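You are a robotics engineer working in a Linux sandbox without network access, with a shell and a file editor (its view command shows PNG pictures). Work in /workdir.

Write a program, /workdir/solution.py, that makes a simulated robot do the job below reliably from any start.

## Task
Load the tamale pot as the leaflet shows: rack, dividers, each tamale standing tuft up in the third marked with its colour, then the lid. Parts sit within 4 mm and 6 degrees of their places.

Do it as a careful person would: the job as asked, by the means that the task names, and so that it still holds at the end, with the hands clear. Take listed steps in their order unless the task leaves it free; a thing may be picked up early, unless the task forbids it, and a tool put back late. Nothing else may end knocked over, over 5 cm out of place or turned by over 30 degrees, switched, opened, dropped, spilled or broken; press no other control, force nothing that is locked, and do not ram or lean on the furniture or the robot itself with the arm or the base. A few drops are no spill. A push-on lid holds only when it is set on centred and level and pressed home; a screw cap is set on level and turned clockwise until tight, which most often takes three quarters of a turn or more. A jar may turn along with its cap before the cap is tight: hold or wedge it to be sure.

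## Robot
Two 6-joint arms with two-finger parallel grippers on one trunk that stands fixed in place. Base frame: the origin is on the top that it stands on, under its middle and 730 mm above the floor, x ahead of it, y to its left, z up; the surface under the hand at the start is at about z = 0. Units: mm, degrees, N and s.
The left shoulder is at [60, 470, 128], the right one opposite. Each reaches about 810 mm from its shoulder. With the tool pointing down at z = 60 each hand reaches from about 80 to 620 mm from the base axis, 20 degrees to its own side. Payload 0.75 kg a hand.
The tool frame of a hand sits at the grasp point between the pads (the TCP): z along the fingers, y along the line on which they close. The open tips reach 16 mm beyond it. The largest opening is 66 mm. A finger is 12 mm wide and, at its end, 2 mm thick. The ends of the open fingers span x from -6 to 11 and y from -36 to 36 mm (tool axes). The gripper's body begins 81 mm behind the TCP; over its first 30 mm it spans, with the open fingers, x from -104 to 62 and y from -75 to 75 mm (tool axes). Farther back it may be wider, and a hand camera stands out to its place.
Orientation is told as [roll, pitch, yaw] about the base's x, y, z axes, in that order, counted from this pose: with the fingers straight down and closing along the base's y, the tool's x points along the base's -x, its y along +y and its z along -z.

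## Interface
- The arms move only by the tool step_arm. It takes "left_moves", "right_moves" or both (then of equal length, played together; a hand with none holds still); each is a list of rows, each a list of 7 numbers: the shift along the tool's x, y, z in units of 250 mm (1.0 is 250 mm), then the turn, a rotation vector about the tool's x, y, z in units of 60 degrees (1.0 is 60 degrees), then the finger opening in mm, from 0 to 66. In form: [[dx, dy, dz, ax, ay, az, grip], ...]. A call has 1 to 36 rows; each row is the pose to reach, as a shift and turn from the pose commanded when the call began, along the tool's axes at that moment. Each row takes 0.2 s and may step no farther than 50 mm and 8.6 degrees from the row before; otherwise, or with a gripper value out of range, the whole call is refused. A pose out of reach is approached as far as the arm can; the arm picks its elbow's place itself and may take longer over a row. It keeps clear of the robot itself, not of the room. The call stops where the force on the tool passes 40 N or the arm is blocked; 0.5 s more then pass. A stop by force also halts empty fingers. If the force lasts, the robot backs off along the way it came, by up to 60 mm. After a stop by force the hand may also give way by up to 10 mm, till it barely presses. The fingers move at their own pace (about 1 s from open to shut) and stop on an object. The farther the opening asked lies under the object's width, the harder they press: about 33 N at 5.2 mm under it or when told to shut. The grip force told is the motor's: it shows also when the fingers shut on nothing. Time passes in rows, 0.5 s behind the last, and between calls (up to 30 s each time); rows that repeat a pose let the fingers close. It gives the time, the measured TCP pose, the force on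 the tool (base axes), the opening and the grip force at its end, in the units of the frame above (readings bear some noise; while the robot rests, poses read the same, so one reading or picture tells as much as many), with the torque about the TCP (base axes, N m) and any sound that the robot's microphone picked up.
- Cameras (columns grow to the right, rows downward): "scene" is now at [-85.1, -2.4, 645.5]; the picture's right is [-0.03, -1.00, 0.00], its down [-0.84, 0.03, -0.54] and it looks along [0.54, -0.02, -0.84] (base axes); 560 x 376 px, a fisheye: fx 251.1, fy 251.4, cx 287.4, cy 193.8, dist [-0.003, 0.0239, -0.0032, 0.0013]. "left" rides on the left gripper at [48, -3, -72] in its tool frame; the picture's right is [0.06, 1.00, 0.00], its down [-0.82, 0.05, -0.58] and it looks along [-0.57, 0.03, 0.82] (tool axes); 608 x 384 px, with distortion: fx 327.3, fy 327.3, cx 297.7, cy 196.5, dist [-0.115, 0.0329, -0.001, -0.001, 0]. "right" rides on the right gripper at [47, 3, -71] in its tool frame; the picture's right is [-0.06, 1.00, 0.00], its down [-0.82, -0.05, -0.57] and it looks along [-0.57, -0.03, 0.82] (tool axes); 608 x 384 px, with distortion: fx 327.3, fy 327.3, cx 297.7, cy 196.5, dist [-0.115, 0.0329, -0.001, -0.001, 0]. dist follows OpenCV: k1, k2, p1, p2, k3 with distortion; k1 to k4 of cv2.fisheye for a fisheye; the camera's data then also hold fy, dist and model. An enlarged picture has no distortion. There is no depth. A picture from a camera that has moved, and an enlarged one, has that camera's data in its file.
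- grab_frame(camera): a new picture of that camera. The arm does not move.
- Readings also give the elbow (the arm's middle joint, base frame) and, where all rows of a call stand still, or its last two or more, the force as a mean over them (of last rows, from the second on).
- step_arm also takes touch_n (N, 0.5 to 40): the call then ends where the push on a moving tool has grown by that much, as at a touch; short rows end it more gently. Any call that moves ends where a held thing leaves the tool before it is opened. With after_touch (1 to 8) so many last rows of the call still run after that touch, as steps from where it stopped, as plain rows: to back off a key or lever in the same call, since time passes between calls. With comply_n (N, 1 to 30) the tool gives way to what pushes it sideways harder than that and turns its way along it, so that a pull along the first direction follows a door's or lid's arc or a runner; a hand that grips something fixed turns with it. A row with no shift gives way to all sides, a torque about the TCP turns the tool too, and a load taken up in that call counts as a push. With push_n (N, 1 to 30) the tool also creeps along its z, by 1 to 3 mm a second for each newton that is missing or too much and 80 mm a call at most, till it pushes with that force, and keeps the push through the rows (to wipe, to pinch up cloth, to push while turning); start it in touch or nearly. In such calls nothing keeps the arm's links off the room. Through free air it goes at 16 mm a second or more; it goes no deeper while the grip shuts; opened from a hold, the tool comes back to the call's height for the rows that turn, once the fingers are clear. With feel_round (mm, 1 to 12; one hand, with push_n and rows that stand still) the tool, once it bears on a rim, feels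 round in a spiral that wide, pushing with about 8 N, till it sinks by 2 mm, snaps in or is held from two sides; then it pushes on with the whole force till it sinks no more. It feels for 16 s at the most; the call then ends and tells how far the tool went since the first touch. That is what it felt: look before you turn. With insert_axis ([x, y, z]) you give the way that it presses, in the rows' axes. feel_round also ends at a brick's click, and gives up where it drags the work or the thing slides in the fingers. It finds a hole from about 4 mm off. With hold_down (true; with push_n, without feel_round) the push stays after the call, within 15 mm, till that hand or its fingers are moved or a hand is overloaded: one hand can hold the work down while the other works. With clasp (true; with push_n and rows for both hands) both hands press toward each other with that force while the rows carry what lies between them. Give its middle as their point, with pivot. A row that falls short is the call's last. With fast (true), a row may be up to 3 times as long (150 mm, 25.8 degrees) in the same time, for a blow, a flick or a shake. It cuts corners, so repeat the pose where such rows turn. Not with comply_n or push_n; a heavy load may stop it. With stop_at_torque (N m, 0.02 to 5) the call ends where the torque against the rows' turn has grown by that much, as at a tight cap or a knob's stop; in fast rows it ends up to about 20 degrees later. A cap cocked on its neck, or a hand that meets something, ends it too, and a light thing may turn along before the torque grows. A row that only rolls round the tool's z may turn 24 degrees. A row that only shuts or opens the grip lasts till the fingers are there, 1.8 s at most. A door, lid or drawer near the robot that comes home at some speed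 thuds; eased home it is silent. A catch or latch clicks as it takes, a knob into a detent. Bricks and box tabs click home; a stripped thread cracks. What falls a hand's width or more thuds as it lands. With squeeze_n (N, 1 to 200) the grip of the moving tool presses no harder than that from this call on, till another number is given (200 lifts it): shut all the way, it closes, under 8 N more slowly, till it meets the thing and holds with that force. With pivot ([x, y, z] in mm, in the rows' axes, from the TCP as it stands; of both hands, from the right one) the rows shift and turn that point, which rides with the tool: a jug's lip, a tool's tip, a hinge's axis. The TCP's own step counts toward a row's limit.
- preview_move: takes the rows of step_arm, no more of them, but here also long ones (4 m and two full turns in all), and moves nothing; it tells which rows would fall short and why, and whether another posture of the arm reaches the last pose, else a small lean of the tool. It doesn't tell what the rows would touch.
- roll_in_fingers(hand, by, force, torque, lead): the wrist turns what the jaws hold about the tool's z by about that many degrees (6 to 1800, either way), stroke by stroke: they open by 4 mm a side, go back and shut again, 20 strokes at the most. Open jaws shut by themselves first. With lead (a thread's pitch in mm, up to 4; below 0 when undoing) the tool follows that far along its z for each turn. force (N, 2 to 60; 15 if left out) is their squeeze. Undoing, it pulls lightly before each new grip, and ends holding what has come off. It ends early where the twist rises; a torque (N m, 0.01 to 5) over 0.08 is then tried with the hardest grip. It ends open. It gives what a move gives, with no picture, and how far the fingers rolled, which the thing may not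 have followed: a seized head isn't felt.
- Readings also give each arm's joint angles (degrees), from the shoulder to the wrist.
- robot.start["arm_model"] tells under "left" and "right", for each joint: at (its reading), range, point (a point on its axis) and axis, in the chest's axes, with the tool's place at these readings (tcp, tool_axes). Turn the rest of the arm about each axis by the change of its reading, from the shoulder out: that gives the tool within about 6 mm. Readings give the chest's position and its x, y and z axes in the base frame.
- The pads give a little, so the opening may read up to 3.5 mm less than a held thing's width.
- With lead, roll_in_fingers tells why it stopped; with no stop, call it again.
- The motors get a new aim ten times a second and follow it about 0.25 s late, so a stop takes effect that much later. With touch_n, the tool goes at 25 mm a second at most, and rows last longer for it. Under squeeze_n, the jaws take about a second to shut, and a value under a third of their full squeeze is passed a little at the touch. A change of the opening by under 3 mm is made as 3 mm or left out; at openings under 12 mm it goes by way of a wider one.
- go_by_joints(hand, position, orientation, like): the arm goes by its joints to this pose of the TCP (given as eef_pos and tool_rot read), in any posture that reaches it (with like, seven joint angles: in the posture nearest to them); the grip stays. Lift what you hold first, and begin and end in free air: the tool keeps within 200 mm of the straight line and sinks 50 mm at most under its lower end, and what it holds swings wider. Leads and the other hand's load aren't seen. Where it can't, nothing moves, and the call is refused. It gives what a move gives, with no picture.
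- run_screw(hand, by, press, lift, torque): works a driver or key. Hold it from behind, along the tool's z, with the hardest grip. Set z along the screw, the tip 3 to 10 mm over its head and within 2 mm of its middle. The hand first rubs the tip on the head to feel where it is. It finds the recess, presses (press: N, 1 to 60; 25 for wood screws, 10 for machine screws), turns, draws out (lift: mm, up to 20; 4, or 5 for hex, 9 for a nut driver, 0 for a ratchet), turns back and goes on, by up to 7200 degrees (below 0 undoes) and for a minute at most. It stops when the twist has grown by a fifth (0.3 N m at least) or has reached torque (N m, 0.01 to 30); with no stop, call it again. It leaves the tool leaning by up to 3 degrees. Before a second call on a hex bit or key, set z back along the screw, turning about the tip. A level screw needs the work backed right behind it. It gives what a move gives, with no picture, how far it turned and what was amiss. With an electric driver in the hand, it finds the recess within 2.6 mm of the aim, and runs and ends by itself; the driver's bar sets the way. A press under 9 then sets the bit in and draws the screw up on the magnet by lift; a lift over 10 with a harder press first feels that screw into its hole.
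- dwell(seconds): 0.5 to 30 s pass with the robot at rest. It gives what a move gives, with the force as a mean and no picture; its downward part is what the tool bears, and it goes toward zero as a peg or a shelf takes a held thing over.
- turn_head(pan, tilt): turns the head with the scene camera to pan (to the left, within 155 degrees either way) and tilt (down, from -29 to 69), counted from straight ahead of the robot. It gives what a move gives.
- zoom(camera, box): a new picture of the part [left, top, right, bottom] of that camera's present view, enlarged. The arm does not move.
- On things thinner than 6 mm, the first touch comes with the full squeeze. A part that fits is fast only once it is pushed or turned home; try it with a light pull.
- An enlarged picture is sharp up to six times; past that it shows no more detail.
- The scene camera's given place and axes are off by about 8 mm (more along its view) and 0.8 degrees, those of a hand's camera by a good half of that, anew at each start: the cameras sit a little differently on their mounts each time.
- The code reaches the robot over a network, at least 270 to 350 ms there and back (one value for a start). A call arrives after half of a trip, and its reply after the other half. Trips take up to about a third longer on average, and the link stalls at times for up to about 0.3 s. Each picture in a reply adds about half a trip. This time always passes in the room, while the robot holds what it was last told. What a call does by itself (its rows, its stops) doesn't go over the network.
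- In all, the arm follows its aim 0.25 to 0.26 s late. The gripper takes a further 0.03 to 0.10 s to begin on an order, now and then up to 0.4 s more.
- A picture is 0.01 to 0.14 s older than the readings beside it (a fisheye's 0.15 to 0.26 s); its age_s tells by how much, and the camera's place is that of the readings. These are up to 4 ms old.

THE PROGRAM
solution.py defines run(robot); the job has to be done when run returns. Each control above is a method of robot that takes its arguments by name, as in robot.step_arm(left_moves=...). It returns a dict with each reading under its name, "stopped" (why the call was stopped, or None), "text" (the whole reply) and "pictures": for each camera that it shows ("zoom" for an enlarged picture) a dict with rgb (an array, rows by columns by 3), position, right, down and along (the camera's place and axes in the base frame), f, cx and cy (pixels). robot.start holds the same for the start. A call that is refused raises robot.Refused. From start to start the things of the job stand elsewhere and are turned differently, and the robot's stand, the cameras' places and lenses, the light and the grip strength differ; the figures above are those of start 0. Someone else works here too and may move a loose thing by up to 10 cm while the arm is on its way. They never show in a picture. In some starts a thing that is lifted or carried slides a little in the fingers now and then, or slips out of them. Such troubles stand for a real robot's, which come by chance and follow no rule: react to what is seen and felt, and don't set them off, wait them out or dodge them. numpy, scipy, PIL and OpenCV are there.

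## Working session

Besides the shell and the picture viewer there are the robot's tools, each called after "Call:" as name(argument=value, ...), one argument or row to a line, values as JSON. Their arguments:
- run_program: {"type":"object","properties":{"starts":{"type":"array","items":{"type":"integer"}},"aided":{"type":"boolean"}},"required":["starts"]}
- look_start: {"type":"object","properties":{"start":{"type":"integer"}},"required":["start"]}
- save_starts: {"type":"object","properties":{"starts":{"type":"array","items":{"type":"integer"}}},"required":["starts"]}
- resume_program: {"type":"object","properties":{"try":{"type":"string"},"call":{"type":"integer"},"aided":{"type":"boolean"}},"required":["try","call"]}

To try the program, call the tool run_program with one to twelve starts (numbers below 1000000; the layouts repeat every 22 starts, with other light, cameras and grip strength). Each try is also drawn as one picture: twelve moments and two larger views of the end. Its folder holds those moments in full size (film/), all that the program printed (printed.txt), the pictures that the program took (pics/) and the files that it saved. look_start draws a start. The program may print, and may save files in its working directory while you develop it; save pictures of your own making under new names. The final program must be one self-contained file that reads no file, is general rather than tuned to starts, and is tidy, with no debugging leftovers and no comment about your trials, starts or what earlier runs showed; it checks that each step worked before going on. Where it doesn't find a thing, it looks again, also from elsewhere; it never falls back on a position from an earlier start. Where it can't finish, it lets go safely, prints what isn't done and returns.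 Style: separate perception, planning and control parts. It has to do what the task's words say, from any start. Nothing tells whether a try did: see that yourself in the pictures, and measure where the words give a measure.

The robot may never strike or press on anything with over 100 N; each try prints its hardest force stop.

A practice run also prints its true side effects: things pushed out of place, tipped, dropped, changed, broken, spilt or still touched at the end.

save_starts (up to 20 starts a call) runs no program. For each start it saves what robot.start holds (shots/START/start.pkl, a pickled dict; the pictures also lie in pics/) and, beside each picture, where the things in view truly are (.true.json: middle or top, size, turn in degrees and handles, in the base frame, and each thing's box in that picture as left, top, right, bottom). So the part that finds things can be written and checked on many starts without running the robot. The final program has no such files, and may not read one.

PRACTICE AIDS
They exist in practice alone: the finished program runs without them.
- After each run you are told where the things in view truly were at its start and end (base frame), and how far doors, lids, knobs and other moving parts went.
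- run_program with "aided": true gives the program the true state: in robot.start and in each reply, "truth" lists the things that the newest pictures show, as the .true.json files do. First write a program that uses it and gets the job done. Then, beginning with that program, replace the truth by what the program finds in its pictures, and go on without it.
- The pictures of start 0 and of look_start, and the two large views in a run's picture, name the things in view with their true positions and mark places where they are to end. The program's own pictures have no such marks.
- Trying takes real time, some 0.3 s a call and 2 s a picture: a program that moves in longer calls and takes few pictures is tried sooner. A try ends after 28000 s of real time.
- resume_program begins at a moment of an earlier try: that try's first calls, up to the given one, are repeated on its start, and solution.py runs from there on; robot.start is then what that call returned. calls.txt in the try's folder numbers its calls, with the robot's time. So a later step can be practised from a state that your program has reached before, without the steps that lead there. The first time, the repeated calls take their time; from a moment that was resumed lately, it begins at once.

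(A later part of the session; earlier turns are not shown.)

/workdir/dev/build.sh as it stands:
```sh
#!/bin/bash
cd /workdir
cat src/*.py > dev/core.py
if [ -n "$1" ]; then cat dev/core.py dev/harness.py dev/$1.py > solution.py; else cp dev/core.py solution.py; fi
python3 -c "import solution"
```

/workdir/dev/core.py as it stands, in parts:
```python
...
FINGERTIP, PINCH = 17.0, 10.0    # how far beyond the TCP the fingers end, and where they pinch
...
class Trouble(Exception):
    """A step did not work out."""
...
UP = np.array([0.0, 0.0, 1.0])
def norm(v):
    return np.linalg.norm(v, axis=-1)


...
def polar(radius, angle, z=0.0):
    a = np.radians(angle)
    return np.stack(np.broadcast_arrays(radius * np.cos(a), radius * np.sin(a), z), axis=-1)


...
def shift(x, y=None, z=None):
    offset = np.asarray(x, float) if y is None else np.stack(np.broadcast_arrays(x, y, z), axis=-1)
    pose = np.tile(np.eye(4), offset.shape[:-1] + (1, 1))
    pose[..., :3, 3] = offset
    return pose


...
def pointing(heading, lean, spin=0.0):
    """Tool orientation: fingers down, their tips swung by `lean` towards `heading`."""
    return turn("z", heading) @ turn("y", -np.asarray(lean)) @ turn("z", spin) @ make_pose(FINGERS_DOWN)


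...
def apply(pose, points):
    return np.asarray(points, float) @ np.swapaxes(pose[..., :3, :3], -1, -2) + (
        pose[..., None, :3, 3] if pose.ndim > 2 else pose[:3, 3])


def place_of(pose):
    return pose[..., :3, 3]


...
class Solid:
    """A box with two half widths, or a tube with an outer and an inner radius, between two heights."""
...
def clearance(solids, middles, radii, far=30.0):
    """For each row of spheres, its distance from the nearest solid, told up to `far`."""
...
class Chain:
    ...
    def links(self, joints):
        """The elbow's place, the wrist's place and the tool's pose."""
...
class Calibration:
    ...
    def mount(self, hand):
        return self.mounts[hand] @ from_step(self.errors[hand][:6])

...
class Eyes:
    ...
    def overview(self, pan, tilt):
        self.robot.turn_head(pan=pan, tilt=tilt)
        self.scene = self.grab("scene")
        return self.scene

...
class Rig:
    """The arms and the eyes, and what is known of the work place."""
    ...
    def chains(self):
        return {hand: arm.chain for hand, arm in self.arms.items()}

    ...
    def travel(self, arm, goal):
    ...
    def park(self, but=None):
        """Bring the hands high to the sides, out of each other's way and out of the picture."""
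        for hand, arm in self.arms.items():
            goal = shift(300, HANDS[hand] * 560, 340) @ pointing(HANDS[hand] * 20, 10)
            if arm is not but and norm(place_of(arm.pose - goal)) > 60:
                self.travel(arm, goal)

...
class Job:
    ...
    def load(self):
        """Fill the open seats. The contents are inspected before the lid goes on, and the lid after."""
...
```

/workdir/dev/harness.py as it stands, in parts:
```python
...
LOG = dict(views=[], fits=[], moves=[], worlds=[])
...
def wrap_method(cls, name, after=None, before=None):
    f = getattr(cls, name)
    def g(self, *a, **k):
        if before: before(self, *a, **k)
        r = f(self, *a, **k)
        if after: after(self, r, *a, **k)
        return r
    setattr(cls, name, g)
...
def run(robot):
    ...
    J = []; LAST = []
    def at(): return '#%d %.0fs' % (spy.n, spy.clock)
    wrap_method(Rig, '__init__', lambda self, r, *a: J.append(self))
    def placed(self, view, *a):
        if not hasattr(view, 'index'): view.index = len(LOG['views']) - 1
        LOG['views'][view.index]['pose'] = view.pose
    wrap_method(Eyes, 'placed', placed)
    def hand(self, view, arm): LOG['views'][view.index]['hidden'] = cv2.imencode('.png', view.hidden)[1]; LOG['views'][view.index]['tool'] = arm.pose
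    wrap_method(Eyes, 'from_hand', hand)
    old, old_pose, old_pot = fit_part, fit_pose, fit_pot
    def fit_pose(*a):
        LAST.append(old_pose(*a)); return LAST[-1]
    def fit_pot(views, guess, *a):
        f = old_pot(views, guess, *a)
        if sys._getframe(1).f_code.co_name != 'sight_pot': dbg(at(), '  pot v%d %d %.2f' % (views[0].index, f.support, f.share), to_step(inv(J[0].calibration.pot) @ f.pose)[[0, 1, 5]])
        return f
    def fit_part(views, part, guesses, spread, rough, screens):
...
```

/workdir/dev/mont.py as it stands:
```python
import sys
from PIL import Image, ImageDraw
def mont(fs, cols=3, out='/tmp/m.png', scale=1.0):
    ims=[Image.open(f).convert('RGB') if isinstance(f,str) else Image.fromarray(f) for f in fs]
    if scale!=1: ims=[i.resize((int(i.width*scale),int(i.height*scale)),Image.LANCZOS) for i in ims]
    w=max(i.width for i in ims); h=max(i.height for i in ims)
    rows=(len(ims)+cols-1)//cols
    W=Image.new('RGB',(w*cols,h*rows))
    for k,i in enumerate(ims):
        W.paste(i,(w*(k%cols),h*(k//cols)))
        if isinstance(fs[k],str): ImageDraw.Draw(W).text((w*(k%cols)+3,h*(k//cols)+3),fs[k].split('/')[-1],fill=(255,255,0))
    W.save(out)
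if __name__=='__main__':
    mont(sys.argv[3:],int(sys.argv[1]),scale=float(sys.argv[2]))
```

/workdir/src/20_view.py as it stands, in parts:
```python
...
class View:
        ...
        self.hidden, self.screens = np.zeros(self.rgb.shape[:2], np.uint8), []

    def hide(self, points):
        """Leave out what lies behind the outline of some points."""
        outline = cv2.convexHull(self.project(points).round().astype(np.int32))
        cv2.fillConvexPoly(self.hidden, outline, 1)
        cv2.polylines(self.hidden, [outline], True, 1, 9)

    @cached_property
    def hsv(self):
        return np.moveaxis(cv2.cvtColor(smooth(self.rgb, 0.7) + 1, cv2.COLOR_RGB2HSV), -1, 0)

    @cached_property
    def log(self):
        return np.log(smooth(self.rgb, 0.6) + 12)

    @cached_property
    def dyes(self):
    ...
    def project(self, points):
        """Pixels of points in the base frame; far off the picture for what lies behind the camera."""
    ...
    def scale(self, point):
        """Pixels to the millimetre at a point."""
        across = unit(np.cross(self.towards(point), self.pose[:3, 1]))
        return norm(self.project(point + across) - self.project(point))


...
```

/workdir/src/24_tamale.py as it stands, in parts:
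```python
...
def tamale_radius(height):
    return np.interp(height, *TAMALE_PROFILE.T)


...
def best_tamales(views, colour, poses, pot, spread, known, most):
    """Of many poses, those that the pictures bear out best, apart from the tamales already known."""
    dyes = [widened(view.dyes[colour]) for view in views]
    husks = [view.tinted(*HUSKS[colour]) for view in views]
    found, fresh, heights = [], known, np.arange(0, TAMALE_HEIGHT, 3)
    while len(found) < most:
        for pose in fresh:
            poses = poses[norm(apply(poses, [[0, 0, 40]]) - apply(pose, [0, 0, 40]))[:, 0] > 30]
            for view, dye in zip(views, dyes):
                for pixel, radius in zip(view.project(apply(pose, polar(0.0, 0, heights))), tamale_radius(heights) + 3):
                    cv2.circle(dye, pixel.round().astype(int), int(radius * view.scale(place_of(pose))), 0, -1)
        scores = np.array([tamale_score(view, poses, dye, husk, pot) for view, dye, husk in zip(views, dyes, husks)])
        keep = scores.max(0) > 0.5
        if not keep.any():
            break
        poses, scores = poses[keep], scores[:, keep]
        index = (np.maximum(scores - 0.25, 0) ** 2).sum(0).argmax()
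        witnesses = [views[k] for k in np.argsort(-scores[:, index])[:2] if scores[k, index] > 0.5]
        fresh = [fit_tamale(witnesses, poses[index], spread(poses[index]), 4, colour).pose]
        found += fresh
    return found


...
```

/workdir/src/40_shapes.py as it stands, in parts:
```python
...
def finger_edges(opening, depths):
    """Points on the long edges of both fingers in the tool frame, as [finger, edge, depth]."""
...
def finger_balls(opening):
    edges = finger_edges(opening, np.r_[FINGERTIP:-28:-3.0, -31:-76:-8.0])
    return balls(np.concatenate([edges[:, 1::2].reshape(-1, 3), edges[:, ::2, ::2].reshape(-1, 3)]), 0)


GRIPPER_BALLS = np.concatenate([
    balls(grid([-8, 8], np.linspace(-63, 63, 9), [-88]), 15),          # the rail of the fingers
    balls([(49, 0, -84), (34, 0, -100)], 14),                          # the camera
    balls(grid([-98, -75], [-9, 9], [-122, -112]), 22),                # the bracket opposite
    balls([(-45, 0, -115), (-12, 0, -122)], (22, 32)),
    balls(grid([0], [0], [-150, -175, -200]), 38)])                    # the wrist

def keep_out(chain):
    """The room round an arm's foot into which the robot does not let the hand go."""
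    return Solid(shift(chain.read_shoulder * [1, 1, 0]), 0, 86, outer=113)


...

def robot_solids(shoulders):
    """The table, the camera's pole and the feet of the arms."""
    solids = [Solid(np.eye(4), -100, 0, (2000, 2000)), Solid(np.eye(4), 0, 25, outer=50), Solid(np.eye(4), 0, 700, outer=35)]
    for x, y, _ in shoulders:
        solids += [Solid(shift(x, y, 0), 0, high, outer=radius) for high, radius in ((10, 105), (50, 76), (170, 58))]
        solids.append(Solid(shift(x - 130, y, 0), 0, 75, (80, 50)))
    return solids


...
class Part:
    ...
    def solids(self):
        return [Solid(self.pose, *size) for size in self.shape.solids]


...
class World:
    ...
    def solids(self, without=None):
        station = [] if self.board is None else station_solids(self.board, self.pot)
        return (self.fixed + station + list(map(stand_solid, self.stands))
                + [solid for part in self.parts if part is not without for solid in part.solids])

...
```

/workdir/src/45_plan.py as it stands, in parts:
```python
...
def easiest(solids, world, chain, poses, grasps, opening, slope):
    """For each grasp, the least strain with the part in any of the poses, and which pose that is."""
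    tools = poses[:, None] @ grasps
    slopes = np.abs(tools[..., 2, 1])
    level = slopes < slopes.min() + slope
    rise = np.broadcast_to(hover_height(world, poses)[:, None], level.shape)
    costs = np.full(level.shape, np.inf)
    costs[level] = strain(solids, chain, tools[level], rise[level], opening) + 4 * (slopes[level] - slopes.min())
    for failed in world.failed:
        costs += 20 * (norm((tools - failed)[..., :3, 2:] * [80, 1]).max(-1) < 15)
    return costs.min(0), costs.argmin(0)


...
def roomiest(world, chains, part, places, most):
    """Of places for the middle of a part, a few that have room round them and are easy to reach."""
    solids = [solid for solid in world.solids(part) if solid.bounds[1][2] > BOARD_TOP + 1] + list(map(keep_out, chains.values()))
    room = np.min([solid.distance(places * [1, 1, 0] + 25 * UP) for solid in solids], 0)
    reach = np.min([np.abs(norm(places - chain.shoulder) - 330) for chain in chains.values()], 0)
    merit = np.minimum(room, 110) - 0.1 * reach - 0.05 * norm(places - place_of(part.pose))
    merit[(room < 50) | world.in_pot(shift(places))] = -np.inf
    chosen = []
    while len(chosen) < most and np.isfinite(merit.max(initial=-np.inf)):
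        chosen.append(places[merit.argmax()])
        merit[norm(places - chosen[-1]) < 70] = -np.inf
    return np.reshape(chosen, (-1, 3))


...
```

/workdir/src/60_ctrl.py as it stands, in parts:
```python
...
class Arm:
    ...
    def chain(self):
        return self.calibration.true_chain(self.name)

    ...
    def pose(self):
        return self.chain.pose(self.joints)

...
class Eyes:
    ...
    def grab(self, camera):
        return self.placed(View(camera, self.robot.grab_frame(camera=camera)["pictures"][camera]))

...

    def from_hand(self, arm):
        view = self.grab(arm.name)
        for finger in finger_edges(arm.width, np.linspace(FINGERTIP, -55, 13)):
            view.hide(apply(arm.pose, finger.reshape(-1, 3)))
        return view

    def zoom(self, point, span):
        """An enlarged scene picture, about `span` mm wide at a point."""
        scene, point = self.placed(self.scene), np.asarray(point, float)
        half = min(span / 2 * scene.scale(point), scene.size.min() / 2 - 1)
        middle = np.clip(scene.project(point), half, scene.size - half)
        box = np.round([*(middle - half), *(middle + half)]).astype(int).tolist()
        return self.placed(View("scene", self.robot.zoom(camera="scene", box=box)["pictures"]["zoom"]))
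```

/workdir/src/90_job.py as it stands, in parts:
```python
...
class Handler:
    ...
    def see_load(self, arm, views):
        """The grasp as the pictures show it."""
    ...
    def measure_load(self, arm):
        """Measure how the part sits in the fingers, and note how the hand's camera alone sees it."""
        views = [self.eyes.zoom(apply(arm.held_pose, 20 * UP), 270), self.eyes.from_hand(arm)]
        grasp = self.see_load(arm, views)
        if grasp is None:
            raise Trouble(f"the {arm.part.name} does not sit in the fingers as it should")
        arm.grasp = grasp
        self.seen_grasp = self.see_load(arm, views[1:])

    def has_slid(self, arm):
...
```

View /workdir/runs/015_start3/film.png

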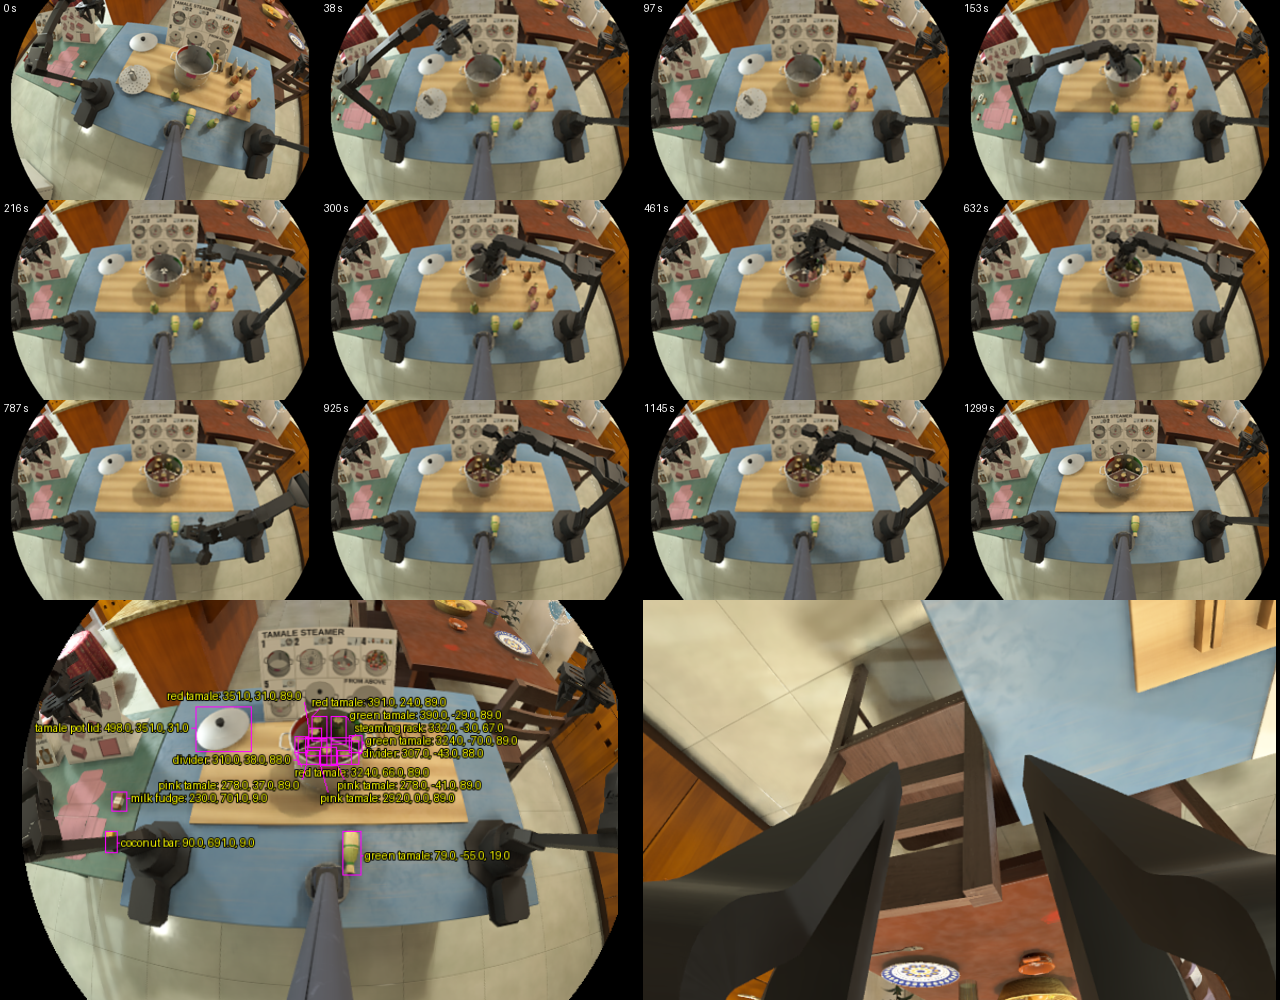

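```bash
cd /workdir; ls start0 start0/pics pics | head -40; cat runs/015_start3/printed.txt | head -5; python3 - <<'E'
import json,glob
for f in glob.glob('/workdir/shots/0/pics/*scene*.true.json'):
    d=json.load(open(f)); print(json.dumps(d)[:1800])
E
```

```text
pics:

start0:
pics

start0/pics:
000_left.json
000_left.png
000_right.json
000_right.png
000_scene.json
000_scene.png
Setback: the right arm did not get through: out of reach
Setback: the right arm did not get through: out of reach
Setback: the right arm did not get through: out of reach
Setback: the right arm did not get through: out of reach
Setback: the right arm did not get through: out of reach
{"time_s": 0.0, "things": [{"name": "steaming rack", "centre": [200.0, 234.0, 61.0], "size": [176.0, 176.0, 108.0], "yaw": -173.0, "tilt": 5, "foot_top_z": [-4.0, 125.0], "box": [172, 199, 232, 259]}, {"name": "divider", "centre": [447.0, -170.0, 58.0], "size": [83.0, 2.0, 98.0], "yaw": 0.0, "tilt": 2, "foot_top_z": [9.0, 107.0], "box": [329, 131, 337, 168]}, {"name": "divider", "centre": [447.0, -240.0, 58.0], "size": [83.0, 2.0, 98.0], "yaw": 0.0, "tilt": 2, "foot_top_z": [9.0, 107.0], "box": [348, 130, 359, 167]}, {"name": "divider", "centre": [447.0, -310.0, 58.0], "size": [83.0, 2.0, 98.0], "yaw": 0.0, "tilt": 2, "foot_top_z": [9.0, 107.0], "box": [367, 130, 380, 167]}, {"name": "green tamale", "centre": [313.0, -466.0, 19.0], "size": [39.0, 39.0, 100.0], "yaw": -179.0, "tilt": 90, "foot_top_z": [-5.0, 43.0], "box": [405, 181, 434, 193]}, {"name": "green tamale", "centre": [76.0, -336.0, 20.0], "size": [39.0, 39.0, 100.0], "yaw": 90.0, "tilt": 90, "foot_top_z": [-4.0, 43.0], "box": [393, 240, 416, 278]}, {"name": "green tamale", "centre": [309.0, -312.0, 59.0], "size": [39.0, 39.0, 100.0], "yaw": -20.0, "tilt":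 0, "foot_top_z": [9.0, 109.0], "box": [374, 168, 394, 195]}, {"name": "red tamale", "centre": [122.0, -119.0, 50.0], "size": [39.0, 39.0, 100.0], "yaw": -177.0, "tilt": 0, "foot_top_z": [0.0, 100.0], "box": [321, 235, 338, 258]}, {"name": "red tamale", "centre": [477.0, -85.0, 59.0], "size": [39.0, 39.0, 100.0], "yaw": 92.0, "tilt": 0, "foot_top_z": [9.0, 109.0], "box": [301, 129, 311, 146]}, {"name": "red tamale", "centre": [474.0, -378.0, 59.0], "size": [39.0, 39.0, 100.0], "yaw": 99.0, "tilt": 0, "foot_top_z": [9.0, 109.0], "box": [379, 130, 397, 156]}, {"name": "pink tamale", "centre": [61.0, -251.0, 50.0], "size": [39.0, 39.0, 100.0], "yaw": 36.0, "tilt
```

```bash
cd /workdir; export OMP_NUM_THREADS=1; python3 - <<'E'
p='src/40_shapes.py'; s=open(p).read()
a=s.index('def keep_out(chain)'); b=s.index('def robot_solids')
s=s[:a]+'''def keep_outs(chain):
    """The room round an arm's foot and round the pole's foot into which the robot lets no hand go."""
    return [Solid(shift(chain.read_shoulder * [1, 1, 0]), 0, 86, outer=113), Solid(np.eye(4), 0, 52, outer=56)]


def forearm_balls(chain, joints):
    elbow, wrist, _ = chain.links(joints)
    return wrist[..., None, :] + np.linspace(0, 0.8, 6)[:, None] * (elbow - wrist)[..., None, :], np.full(6, 36.0)


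def arm_clearance(solids, chain, joints, opening, load=None):
    """How far the forearm, the gripper and the spheres of a load in the tool frame stay from the solids."""
    tool, as_read, hand = chain.pose(joints), chain.as_read(joints), [GRIPPER_BALLS, finger_balls(opening)]
    checks = [(solids, tool, group) for group in hand + [load] * (load is not None)]
    checks += [(keep_outs(chain), as_read, group) for group in hand]
    gaps = [clearance(others, apply(poses, group[:, :3]), group[:, 3]) for others, poses, group in checks]
    return np.min([*gaps, clearance(solids, *forearm_balls(chain, joints))], 0)


'''+s[b:]
open(p,'w').write(s)
p='src/45_plan.py'; s=open(p).read()
s=s.replace("+ list(map(keep_out, chains.values()))","\n    solids += [solid for chain in chains.values() for solid in keep_outs(chain)]").replace("BOARD_TOP + 1] \n","BOARD_TOP + 1]\n")
s=s.replace('''        costs += 20 * (norm((tools - failed)[..., :3, 2:] * [80, 1]).max(-1) < 15)
''','''        near, alike = norm(place_of(tools - failed)) < 20, norm((tools - failed)[..., :3, 2]) < 0.2
        costs += near * (2 + 18 * alike)
''')
open(p,'w').write(s)
p='src/20_view.py'; s=open(p).read()
s=s.replace('''    @cached_property
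    def hsv(self):''','''    def paint(self, image, middles, radii, value):
        """Fill the outlines of spheres in an image of this picture's size."""
        for middle, radius in zip(middles, radii):
            cv2.circle(image, self.project(middle).round().astype(int), int(min(radius * self.scale(middle), 1e3)), value, -1)

    @cached_property
    def hsv(self):''',1)
open(p,'w').write(s)
p='src/24_tamale.py'; s=open(p).read()
s=s.replace('''                for pixel, radius in zip(view.project(apply(pose, polar(0.0, 0, heights))), tamale_radius(heights) + 3):
                    cv2.circle(dye, pixel.round().astype(int), int(radius * view.scale(place_of(pose))), 0, -1)
''','''                view.paint(dye, apply(pose, polar(0.0, 0, heights)), tamale_radius(heights) + 3, 0)
''')
open(p,'w').write(s)
p='src/60_ctrl.py'; s=open(p).read()
s=s.replace('''    def from_hand(self, arm):
        view = self.grab(arm.name)
        for finger in finger_edges(arm.width, np.linspace(FINGERTIP, -55, 13)):
            view.hide(apply(arm.pose, finger.reshape(-1, 3)))
        return view
''','''    def from_hand(self, arm):
        return self.without(arm, self.grab(arm.name))

    def without(self, arm, view):
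        """Leave out of a view what an arm covers."""
        for finger in finger_edges(arm.width, np.linspace(FINGERTIP, -55, 13)):
            view.hide(apply(arm.pose, finger.reshape(-1, 3)))
        if view.camera == "scene":
            view.paint(view.hidden, apply(arm.pose, GRIPPER_BALLS[:, :3]), GRIPPER_BALLS[:, 3] + 3, 1)
            view.paint(view.hidden, *forearm_balls(arm.chain, arm.joints), 1)
        return view
''')
open(p,'w').write(s)
p='src/90_job.py'; s=open(p).read()
s=s.replace('''        views = [self.eyes.zoom(apply(arm.held_pose, 20 * UP), 270), self.eyes.from_hand(arm)]
        grasp = self.see_load(arm, views)
        if grasp is None:
            raise Trouble(f"the {arm.part.name} does not sit in the fingers as it should")
        arm.grasp = grasp
        self.seen_grasp = self.see_load(arm, views[1:])
''','''        views = [self.eyes.without(arm, self.eyes.zoom(apply(arm.held_pose, 20 * UP), 270)), self.eyes.from_hand(arm)]
        grasp = self.see_load(arm, views)
        if grasp is not None:
            arm.grasp = grasp
        self.seen_grasp = self.see_load(arm, views[1:])
        if grasp is None and self.seen_grasp is None:
            raise Trouble(f"the {arm.part.name} does not sit in the fingers as it should")
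        if grasp is None:
            arm.grasp = self.seen_grasp
''')
open(p,'w').write(s)
p='dev/harness.py'; s=open(p).read()
s=s.replace("def hand(self, view, arm): LOG","def hand(self, view, arm, *a): LOG").replace("wrap_method(Eyes, 'from_hand', hand)","wrap_method(Eyes, 'without', hand)")
open(p,'w').write(s)
E
dev/build.sh none
cat > dev/st.py <<'E'
# statistics over runs: st.py 015
import re,sys,glob,numpy as np,collections
np.set_printoptions(suppress=True,linewidth=200,precision=2)
S=collections.defaultdict(list)
def vec(t): return np.array(t.split(),float)
seats=[]
for a in (180,60,-60):
    for r,b in ((66.3,-37),(66.3,37),(39.5,0)): seats.append((332+r*np.cos(np.radians(a+b)),-2+r*np.sin(np.radians(a+b))))
seats=np.array(seats)
for pre in sys.argv[1:]:
  for f in sorted(glob.glob(f'/workdir/runs/{pre}*/debug.txt')):
    for l in open(f):
        m=re.search(r'fit\d+ (\S+) (?:(?:pink|red|green) )?(\w+) (NONE )?(\d+) ([\d.]+) x(\d+) d \[(.*?)\] true \[(.*?)\] err \[(.*?)\] tilt ([\d.]+)/(\d+)',l)
        if m:
            c,k,none,sup,sh,x,d,tr,err,t1,t2=m.groups()
            if k=='tamale' and (int(t2)>45): k='lying'
            S[c,k].append([bool(none),int(sup),float(sh),int(x),*vec(d),*vec(tr),*vec(err),float(t1),float(t2)])
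for key in sorted(S):
    A=np.array(S[key]); ok=A[:,0]==0; B=A[ok]
    print('%-14s %-8s n %3d none %2d'%(*key,len(A),(~ok).sum()),'sup',np.percentile(B[:,1],[0,5,50]),'share',np.percentile(B[:,2],[0,5,50]),'multi %d'%(B[:,3]>1).sum(),'err mean',B[:,13:16].mean(0),'sd',B[:,13:16].std(0),'max',np.abs(B[:,13:16]).max(0),'tilt err sd %.1f max %.1f'%((B[:,16]-B[:,17]).std(),np.abs(B[:,16]-B[:,17]).max()))
A=np.array(S['check','tamale']); A=A[np.hypot(A[:,10]-332,A[:,11]+2)<90]
k=np.linalg.norm(A[:,None,10:12]-seats,axis=-1).argmin(1); E=A[:,10:12]-seats[k]
for i in range(9):
    e=E[k==i]
    if len(e): print('seat',i,seats[i],'n',len(e),'mean',e.mean(0),'sd',e.std(0),'max',np.linalg.norm(e,axis=1).max().round(1))
print('all',np.percentile(np.linalg.norm(E,axis=1),[50,90,99,100]))
E
python3 dev/st.py 015_start0 015_start2 015_start4 015_start5 015_start1; grep -c RETRY runs/015*/debug.txt
```

```text
check          divider  n  15 none  0 sup [16.  16.7 18. ] share [0.9  0.93 1.  ] multi 0 err mean [-0.43 -0.31 -1.45] sd [0.83 0.77 0.34] max [2.  1.9 1.9] tilt err sd 0.4 max 1.6
check          lid      n   5 none  0 sup [57.  57.2 62. ] share [0.92 0.92 0.95] multi 0 err mean [-0.34  0.12 -0.58] sd [0.48 0.17 0.2 ] max [1.1 0.4 0.8] tilt err sd 0.1 max 0.4
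check          lying    n   5 none  0 sup [34.  35.4 46. ] share [0.73 0.76 0.91] multi 0 err mean [-0.9   1.98 -1.08] sd [1.58 1.49 3.01] max [3.3 4.  4.6] tilt err sd 1.3 max 3.7
check          rack     n   5 none  0 sup [29. 31. 40.] share [0.6  0.62 0.72] multi 0 err mean [ 0.22 -0.1   0.02] sd [0.18 0.23 0.15] max [0.4 0.4 0.3] tilt err sd 0.1 max 0.3
check          tamale   n  54 none  0 sup [31. 37. 52.] share [0.62 0.64 0.76] multi 0 err mean [-0.28 -0.02 -0.93] sd [0.97 1.1  1.16] max [3.2 2.5 3.3] tilt err sd 0.6 max 2.8
confirm        divider  n  15 none  0 sup [41.  43.1 50. ] share [0.82 0.86 0.98] multi 0 err mean [-1.43 -0.13  0.02] sd [0.38 0.3  0.04] max [2.7 0.6 0.1] tilt err sd 0.1 max 0.3
confirm        lid      n  16 none  0 sup [42.  70.5 85. ] share [0.86 0.91 0.93] multi 0 err mean [-2.71 -1.3   0.83] sd [0.29 0.3  0.34] max [3.3 2.2 1.6] tilt err sd 0.2 max 1.3
confirm        rack     n   5 none  0 sup [91.  91.2 93. ] share [0.89 0.89 0.91] multi 0 err mean [-0.82 -0.28  0.12] sd [0.44 0.23 0.35] max [1.3 0.6 0.6] tilt err sd 0.2 max 0.6
examine        divider  n  54 none  0 sup [68.   69.65 78.5 ] share [0.74 0.8  0.85] multi 0 err mean [ 0.54 -0.25 -0.76] sd [1.34 1.29 0.61] max [3.8 3.  1.9] tilt err sd 0.5 max 2.1
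examine        lid      n   5 none  0 sup [96.  96.2 98. ] share [0.97 0.97 0.99] multi 0 err mean [-1.02 -0.16  0.4 ] sd [0.31 0.3  0.33] max [1.4 0.5 0.9] tilt err sd 0.0 max 0.1
examine        tamale   n 131 none  0 sup [ 75.   86.5 144. ] share [0.55 0.57 0.71] multi 0 err mean [ 0.16  0.08 -0.77] sd [0.45 0.3  0.29] max [1.6 0.8 1.7] tilt err sd 0.3 max 1.7
has_slid1      divider  n  60 none 54 sup [12. 12. 12.] share [0.92 0.92 0.97] multi 1 err mean [-0.57 -0.15 -1.58] sd [0.23 0.65 3.64] max [0.9 1.4 9.7] tilt err sd 0.3 max 1.0
has_slid1      lid      n   5 none  0 sup [25. 26. 30.] share [0.76 0.77 0.83] multi 0 err mean [-0.84  1.16  0.04] sd [0.36 0.17 0.24] max [1.3 1.3 0.4] tilt err sd 0.1 max 0.8
has_slid1      lying    n   1 none  0 sup [51. 51. 51.] share [0.78 0.78 0.78] multi 0 err mean [-3.2 -1.3 -4.6] sd [0. 0. 0.] max [3.2 1.3 4.6] tilt err sd 0.0 max 0.8
has_slid1      rack     n  20 none  0 sup [30.  30.  38.5] share [0.6  0.6  0.69] multi 3 err mean [-0.08  0.15  0.01] sd [0.47 0.34 0.27] max [1.  0.7 0.6] tilt err sd 0.2 max 0.7
has_slid1      tamale   n 161 none  0 sup [21. 27. 47.] share [0.51 0.54 0.65] multi 2 err mean [ 0.75  0.99 -3.48] sd [1.37 1.44 1.67] max [5.2 3.9 6.4] tilt err sd 1.1 max 3.6
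measure_load1  divider  n  15 none 14 sup [12. 12. 12.] share [0.92 0.92 0.92] multi 0 err mean [ 0.2 -0.4 -0.2] sd [0. 0. 0.] max [0.2 0.4 0.2] tilt err sd 0.0 max 0.5
measure_load1  lid      n   5 none  0 sup [30.  30.2 31. ] share [0.84 0.84 0.88] multi 0 err mean [-0.82  1.06 -0.72] sd [0.85 0.66 0.32] max [1.5 1.8 1.3] tilt err sd 0.5 max 0.8
measure_load1  lying    n  12 none  0 sup [47.   47.55 52.  ] share [0.72 0.73 0.76] multi 0 err mean [-2.85  0.4  -4.02] sd [0.93 0.68 0.56] max [3.8 1.4 4.6] tilt err sd 0.6 max 1.6
measure_load1  rack     n   5 none  0 sup [30.  31.2 38. ] share [0.6  0.61 0.68] multi 1 err mean [-0.26  0.04  0.14] sd [0.49 0.21 0.33] max [1.  0.4 0.5] tilt err sd 0.3 max 0.3
measure_load1  tamale   n  62 none  0 sup [30.   37.05 49.  ] share [0.56 0.58 0.66] multi 1 err mean [ 0.47  0.87 -3.45] sd [1.53 1.71 1.67] max [3.2 3.5 5.9] tilt err sd 1.0 max 3.5
measure_load2  divider  n  15 none  0 sup [48.  48.7 65. ] share [0.63 0.63 0.83] multi 0 err mean [-0.13 -0.26 -0.82] sd [0.54 0.39 0.63] max [1.1 1.3 1.9] tilt err sd 0.4 max 1.0
measure_load2  lid      n   5 none  0 sup [86.  86.4 89. ] share [0.63 0.63 0.67] multi 0 err mean [-0.94  0.58 -0.62] sd [0.53 0.61 0.28] max [1.4 1.1 1.1] tilt err sd 0.6 max 0.8
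measure_load2  lying    n  12 none  0 sup [66.   73.15 85.5 ] share [0.43 0.46 0.54] multi 8 err mean [-1.56  0.42 -0.99] sd [0.76 1.03 1.15] max [2.8 2.3 2.7] tilt err sd 2.2 max 4.9
measure_load2  rack     n   5 none  0 sup [123.  124.6 132. ] share [0.81 0.81 0.85] multi 0 err mean [-0.28  0.1   0.22] sd [0.38 0.39 0.52] max [0.9 0.6 1.1] tilt err sd 0.3 max 0.5
measure_load2  tamale   n  73 none 11 sup [69.   71.05 99.5 ] share [0.39 0.4  0.54] multi 27 err mean [ 0.07 -0.22 -1.25] sd [1.17 0.86 1.06] max [3.7 3.5 4.8] tilt err sd 0.8 max 2.4
take           divider  n  30 none  0 sup [14.   17.45 19.  ] share [0.56 0.89 0.97] multi 0 err mean [-1.25 -0.22  0.26] sd [0.51 0.72 0.39] max [2.7 2.3 1.1] tilt err sd 0.4 max 1.4
take           lid      n  10 none  0 sup [25.  25.9 49. ] share [0.8  0.82 0.96] multi 0 err mean [-0.34  0.52 -1.08] sd [1.92 0.69 1.6 ] max [3.1 1.7 3.2] tilt err sd 0.2 max 0.7
take           lying    n  46 none  0 sup [35.  41.  82.5] share [0.67 0.83 0.93] multi 0 err mean [-1.76  1.45 -2.8 ] sd [1.43 0.85 1.77] max [3.3 3.6 4.4] tilt err sd 0.7 max 2.4
take           rack     n  10 none  0 sup [37.   37.45 42.  ] share [0.66 0.67 0.7 ] multi 0 err mean [-0.35  0.03 -0.54] sd [1.71 1.01 0.54] max [2.8 1.4 1.2] tilt err sd 0.2 max 0.7
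take           tamale   n  94 none  0 sup [27.  43.  58.5] share [0.45 0.53 0.7 ] multi 0 err mean [ 0.05 -0.16 -1.06] sd [1.45 1.07 1.34] max [4.  3.2 4.4] tilt err sd 0.3 max 1.7
seat 0 [279.05  37.9 ] n 5 mean [ 0.35 -0.7 ] sd [0.8  1.17] max 2.1
seat 1 [279.05 -41.9 ] n 6 mean [ 0.45 -0.27] sd [1.12 0.69] max 3.0
seat 2 [292.5  -2. ] n 5 mean [-0.7 -1. ] sd [1.72 0.89] max 3.2
seat 3 [393.03  23.91] n 5 mean [-0.83  0.09] sd [1.94 1.67] max 4.1
seat 4 [323.92  63.81] n 6 mean [-1.59  0.36] sd [1.37 2.41] max 4.6
seat 5 [351.75  32.21] n 5 mean [-1.35 -0.21] sd [1.02 1.1 ] max 2.8
seat 6 [323.92 -67.81] n 5 mean [ 0.48 -0.19] sd [1.36 0.89] max 3.3
seat 7 [393.03 -27.91] n 5 mean [-1.23  0.11] sd [1.33 0.4 ] max 3.0
seat 8 [351.75 -36.21] n 5 mean [0.25 0.41] sd [0.89 0.75] max 1.5
all [1.5  3.24 4.39 4.61]
runs/015_start0/debug.txt:1
runs/015_start1/debug.txt:3
runs/015_start2/debug.txt:4
runs/015_start3/debug.txt:3
runs/015_start4/debug.txt:0
runs/015_start5/debug.txt:0
```

```bash
cd /workdir; ls runs/00[2-9]*/pics | head -80; grep -l "leaflet" dev/*.py
```

```text
runs/002_start1/pics:
000_left.json
000_left.png
000_right.json
000_right.png
000_scene.json
000_scene.png

runs/004_start0/pics:
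000_left.json
000_left.png
000_right.json
000_right.png
000_scene.json
000_scene.png
001_zoom.json
001_zoom.png
002_zoom.json
002_zoom.png
003_zoom.json
003_zoom.png
004_zoom.json
004_zoom.png
005_zoom.json
005_zoom.png
006_zoom.json
006_zoom.png

runs/005_start0/pics:
000_left.json
000_left.png
000_right.json
000_right.png
000_scene.json
000_scene.png
001_zoom.json
001_zoom.png
002_zoom.json
002_zoom.png
004_left.json
004_left.png
005_zoom.json
005_zoom.png
008_left.json
008_left.png
009_zoom.json
009_zoom.png
014_right.json
014_right.png
015_zoom.json
015_zoom.png
017_right.json
017_right.png
018_zoom.json
018_zoom.png
021_right.json
021_right.png
022_zoom.json
022_zoom.png

runs/006_start1/pics:
000_left.json
000_left.png
000_right.json
000_right.png
000_scene.json
000_scene.png
001_zoom.json
001_zoom.png
002_zoom.json
002_zoom.png
003_zoom.json
003_zoom.png
004_zoom.json
004_zoom.png
005_zoom.json
005_zoom.png
006_zoom.json
006_zoom.png
007_zoom.json
dev/core.py
dev/p1.py
```

```bash
cd /workdir; python3 dev/mont.py 3 0.8 runs/004_start0/pics/00[1-6]_zoom.png
```

```text
(no output)
```

View /tmp/m.png

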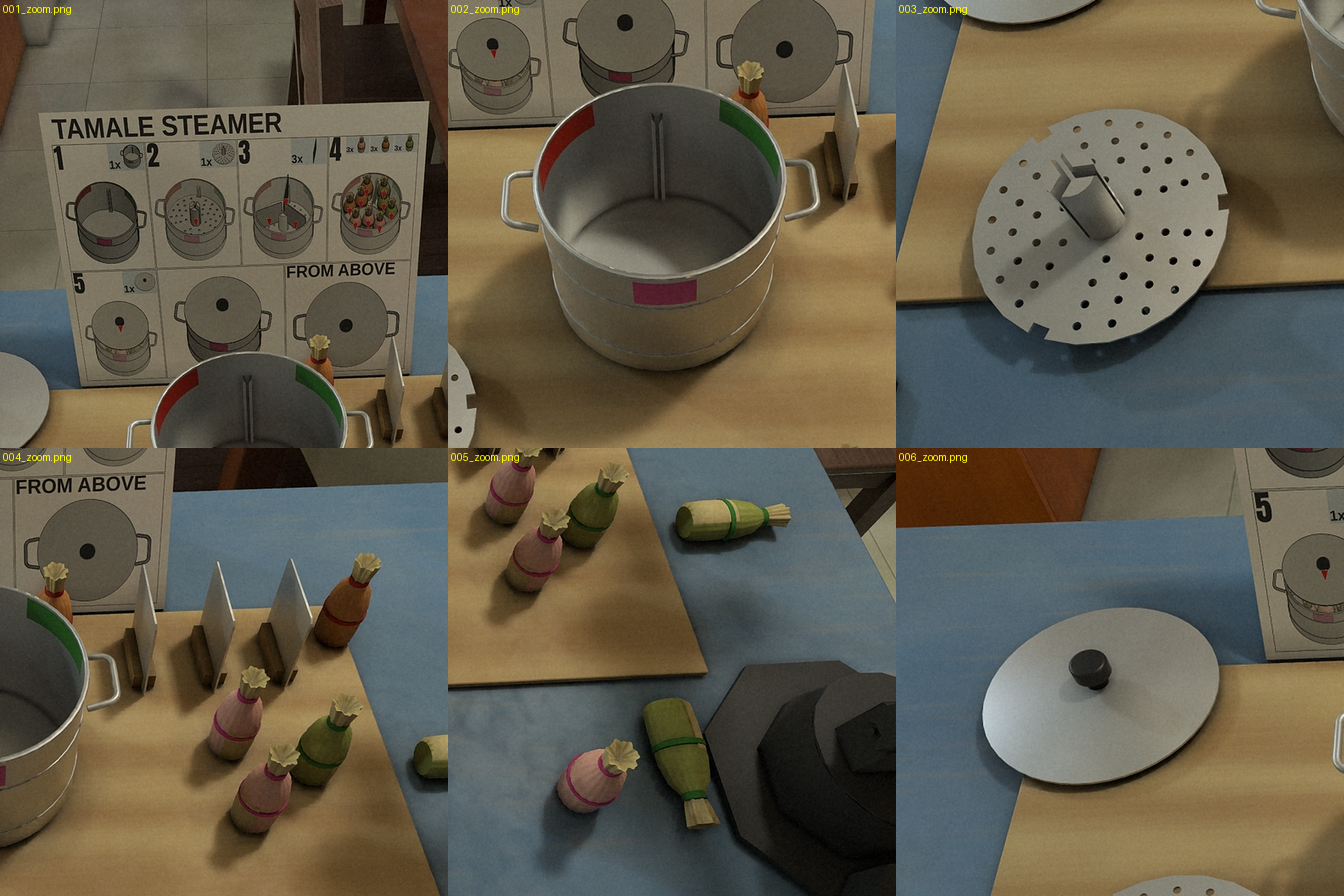

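```bash
cd /workdir; grep -n "66\.3\|39\.5" dev/t*.py dev/e*.py dev/base.py | cut -c1-200 | head; ls runs/006_start1/pics runs/006_start2/pics runs/007_start3/pics | grep zoom.png | tr '\n' ' '; python3 dev/mont.py 6 0.4 runs/005_start0/pics/00[12]_zoom.png runs/006_start1/pics/00[1-8]_zoom.png runs/006_start2/pics/00[1-8]_zoom.png
```

```text
001_zoom.png 002_zoom.png 003_zoom.png 004_zoom.png 005_zoom.png 006_zoom.png 007_zoom.png 008_zoom.png 009_zoom.png 010_zoom.png 011_zoom.png 001_zoom.png 002_zoom.png 003_zoom.png 004_zoom.png 005_zoom.png 006_zoom.png 007_zoom.png 008_zoom.png 009_zoom.png 010_zoom.png 011_zoom.png 
```

View /tmp/m.png

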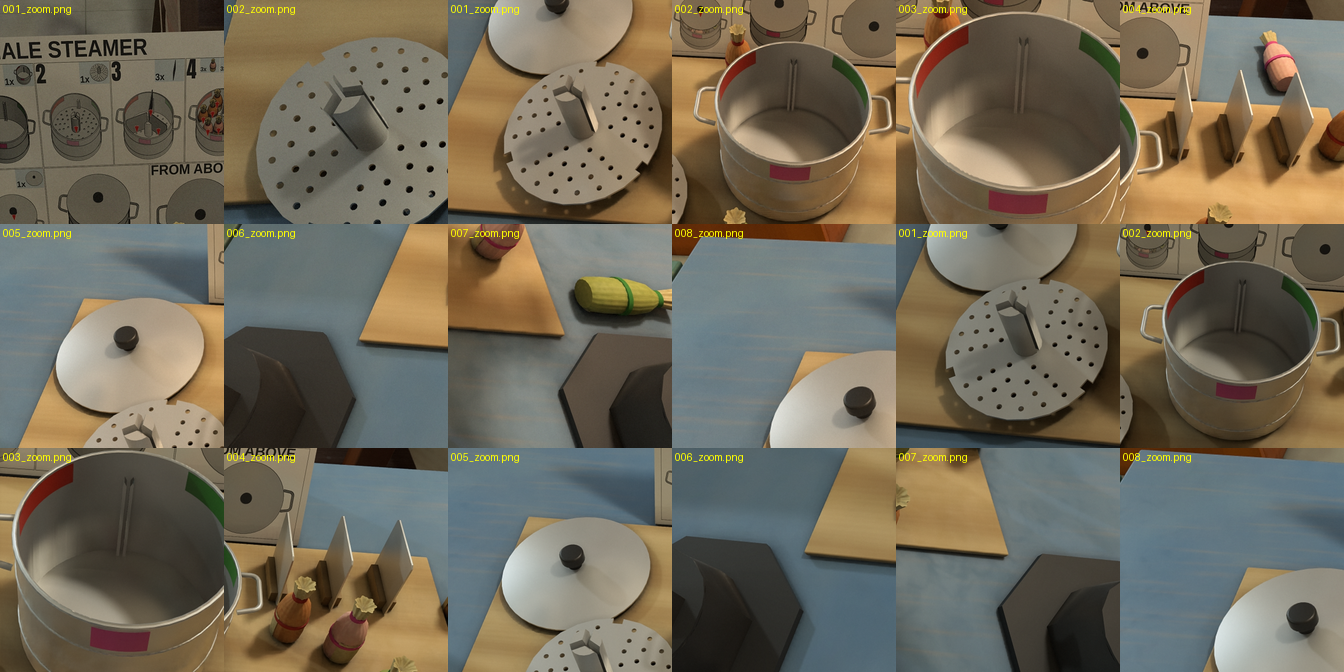

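```bash
cd /workdir; cat > dev/e9.py <<'E'
def work(robot):
    rig=Rig(robot); rig.park(); a=rig.arms['right']
    tool=pointing(0,36); mount=rig.calibration.mount('right')
    goal=shift(np.array([430,-135,262])-place_of(tool@mount))@tool
    rig.travel(a,goal)
    robot.grab_frame(camera='right')
    for box in ([150,20,450,260],[220,60,400,240]): robot.zoom(camera='right',box=box)
    rig.park()
    v=rig.eyes.overview(0,40)
    rig.eyes.zoom([590,-135,205],150)
E
dev/build.sh e9
```

```text
(no output)
```

Call:
run_program(
  starts=[2],
  aided=true,
)

```text
start 2: the program ran to its end; ended at 18 s after 12 calls; force stops 0; side effects: none; picture: runs/017_start2/film.png
truly, at the start (base frame, mm): steaming rack middle [249.0, 213.0, 63.0], turned -90.0 degrees; divider middle [447.0, -170.0, 58.0], turned 0.0 degrees; divider middle [447.0, -240.0, 58.0], turned 0.0 degrees; divider middle [447.0, -310.0, 58.0], turned 0.0 degrees; green tamale middle [265.0, -270.0, 59.0], turned -34.0 degrees; green tamale middle [304.0, -388.0, 59.0], turned -150.0 degrees; green tamale middle [-2.0, -226.0, 50.0], turned -42.0 degrees; red tamale middle [168.0, -236.0, 59.0], turned 78.0 degrees; red tamale middle [365.0, -178.0, 59.0], turned 155.0 degrees; red tamale middle [425.0, -412.0, 50.0], turned 128.0 degrees; pink tamale middle [62.0, -107.0, 50.0], turned -156.0 degrees; pink tamale middle [102.0, 15.0, 50.0], turned 172.0 degrees; pink tamale middle [342.0, -242.0, 59.0], turned -74.0 degrees; tamale pot lid middle [420.0, 290.0, 31.0], turned -90.0 degrees; milk fudge middle [230.0, 701.0, 9.0], turned 176.0 degrees; coconut bar middle [90.0, 691.0, 9.0], turned -175.0 degrees
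truly, at the end (base frame, mm): steaming rack middle [249.0, 213.0, 63.0], turned -90.0 degrees; divider middle [447.0, -170.0, 58.0], turned 0.0 degrees; divider middle [447.0, -240.0, 58.0], turned 0.0 degrees; divider middle [447.0, -310.0, 58.0], turned 0.0 degrees; green tamale middle [265.0, -270.0, 59.0], turned -34.0 degrees; green tamale middle [304.0, -388.0, 59.0], turned -150.0 degrees; green tamale middle [-2.0, -226.0, 50.0], turned -42.0 degrees; red tamale middle [168.0, -236.0, 59.0], turned 78.0 degrees; red tamale middle [365.0, -178.0, 59.0], turned 155.0 degrees; red tamale middle [425.0, -412.0, 50.0], turned 128.0 degrees; pink tamale middle [62.0, -107.0, 50.0], turned -156.0 degrees; pink tamale middle [102.0, 15.0, 50.0], turned 172.0 degrees; pink tamale middle [342.0, -242.0, 59.0], turned -74.0 degrees; tamale pot lid middle [420.0, 290.0, 31.0], turned -90.0 degrees; milk fudge middle [230.0, 701.0, 9.0], turned 176.0 degrees; coconut bar middle [90.0, 691.0, 9.0], turned -175.0 degrees
```

```bash
cd /workdir; ls runs/017_start2/pics/*.png; python3 dev/mont.py 2 1.2 $(ls runs/017_start2/pics/*.png | tail -n +4 | grep -v scene)
```

```text
runs/017_start2/pics/000_left.png
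runs/017_start2/pics/000_right.png
runs/017_start2/pics/000_scene.png
runs/017_start2/pics/007_right.png
runs/017_start2/pics/008_zoom.png
runs/017_start2/pics/009_zoom.png
runs/017_start2/pics/014_scene.png
runs/017_start2/pics/015_zoom.png
```

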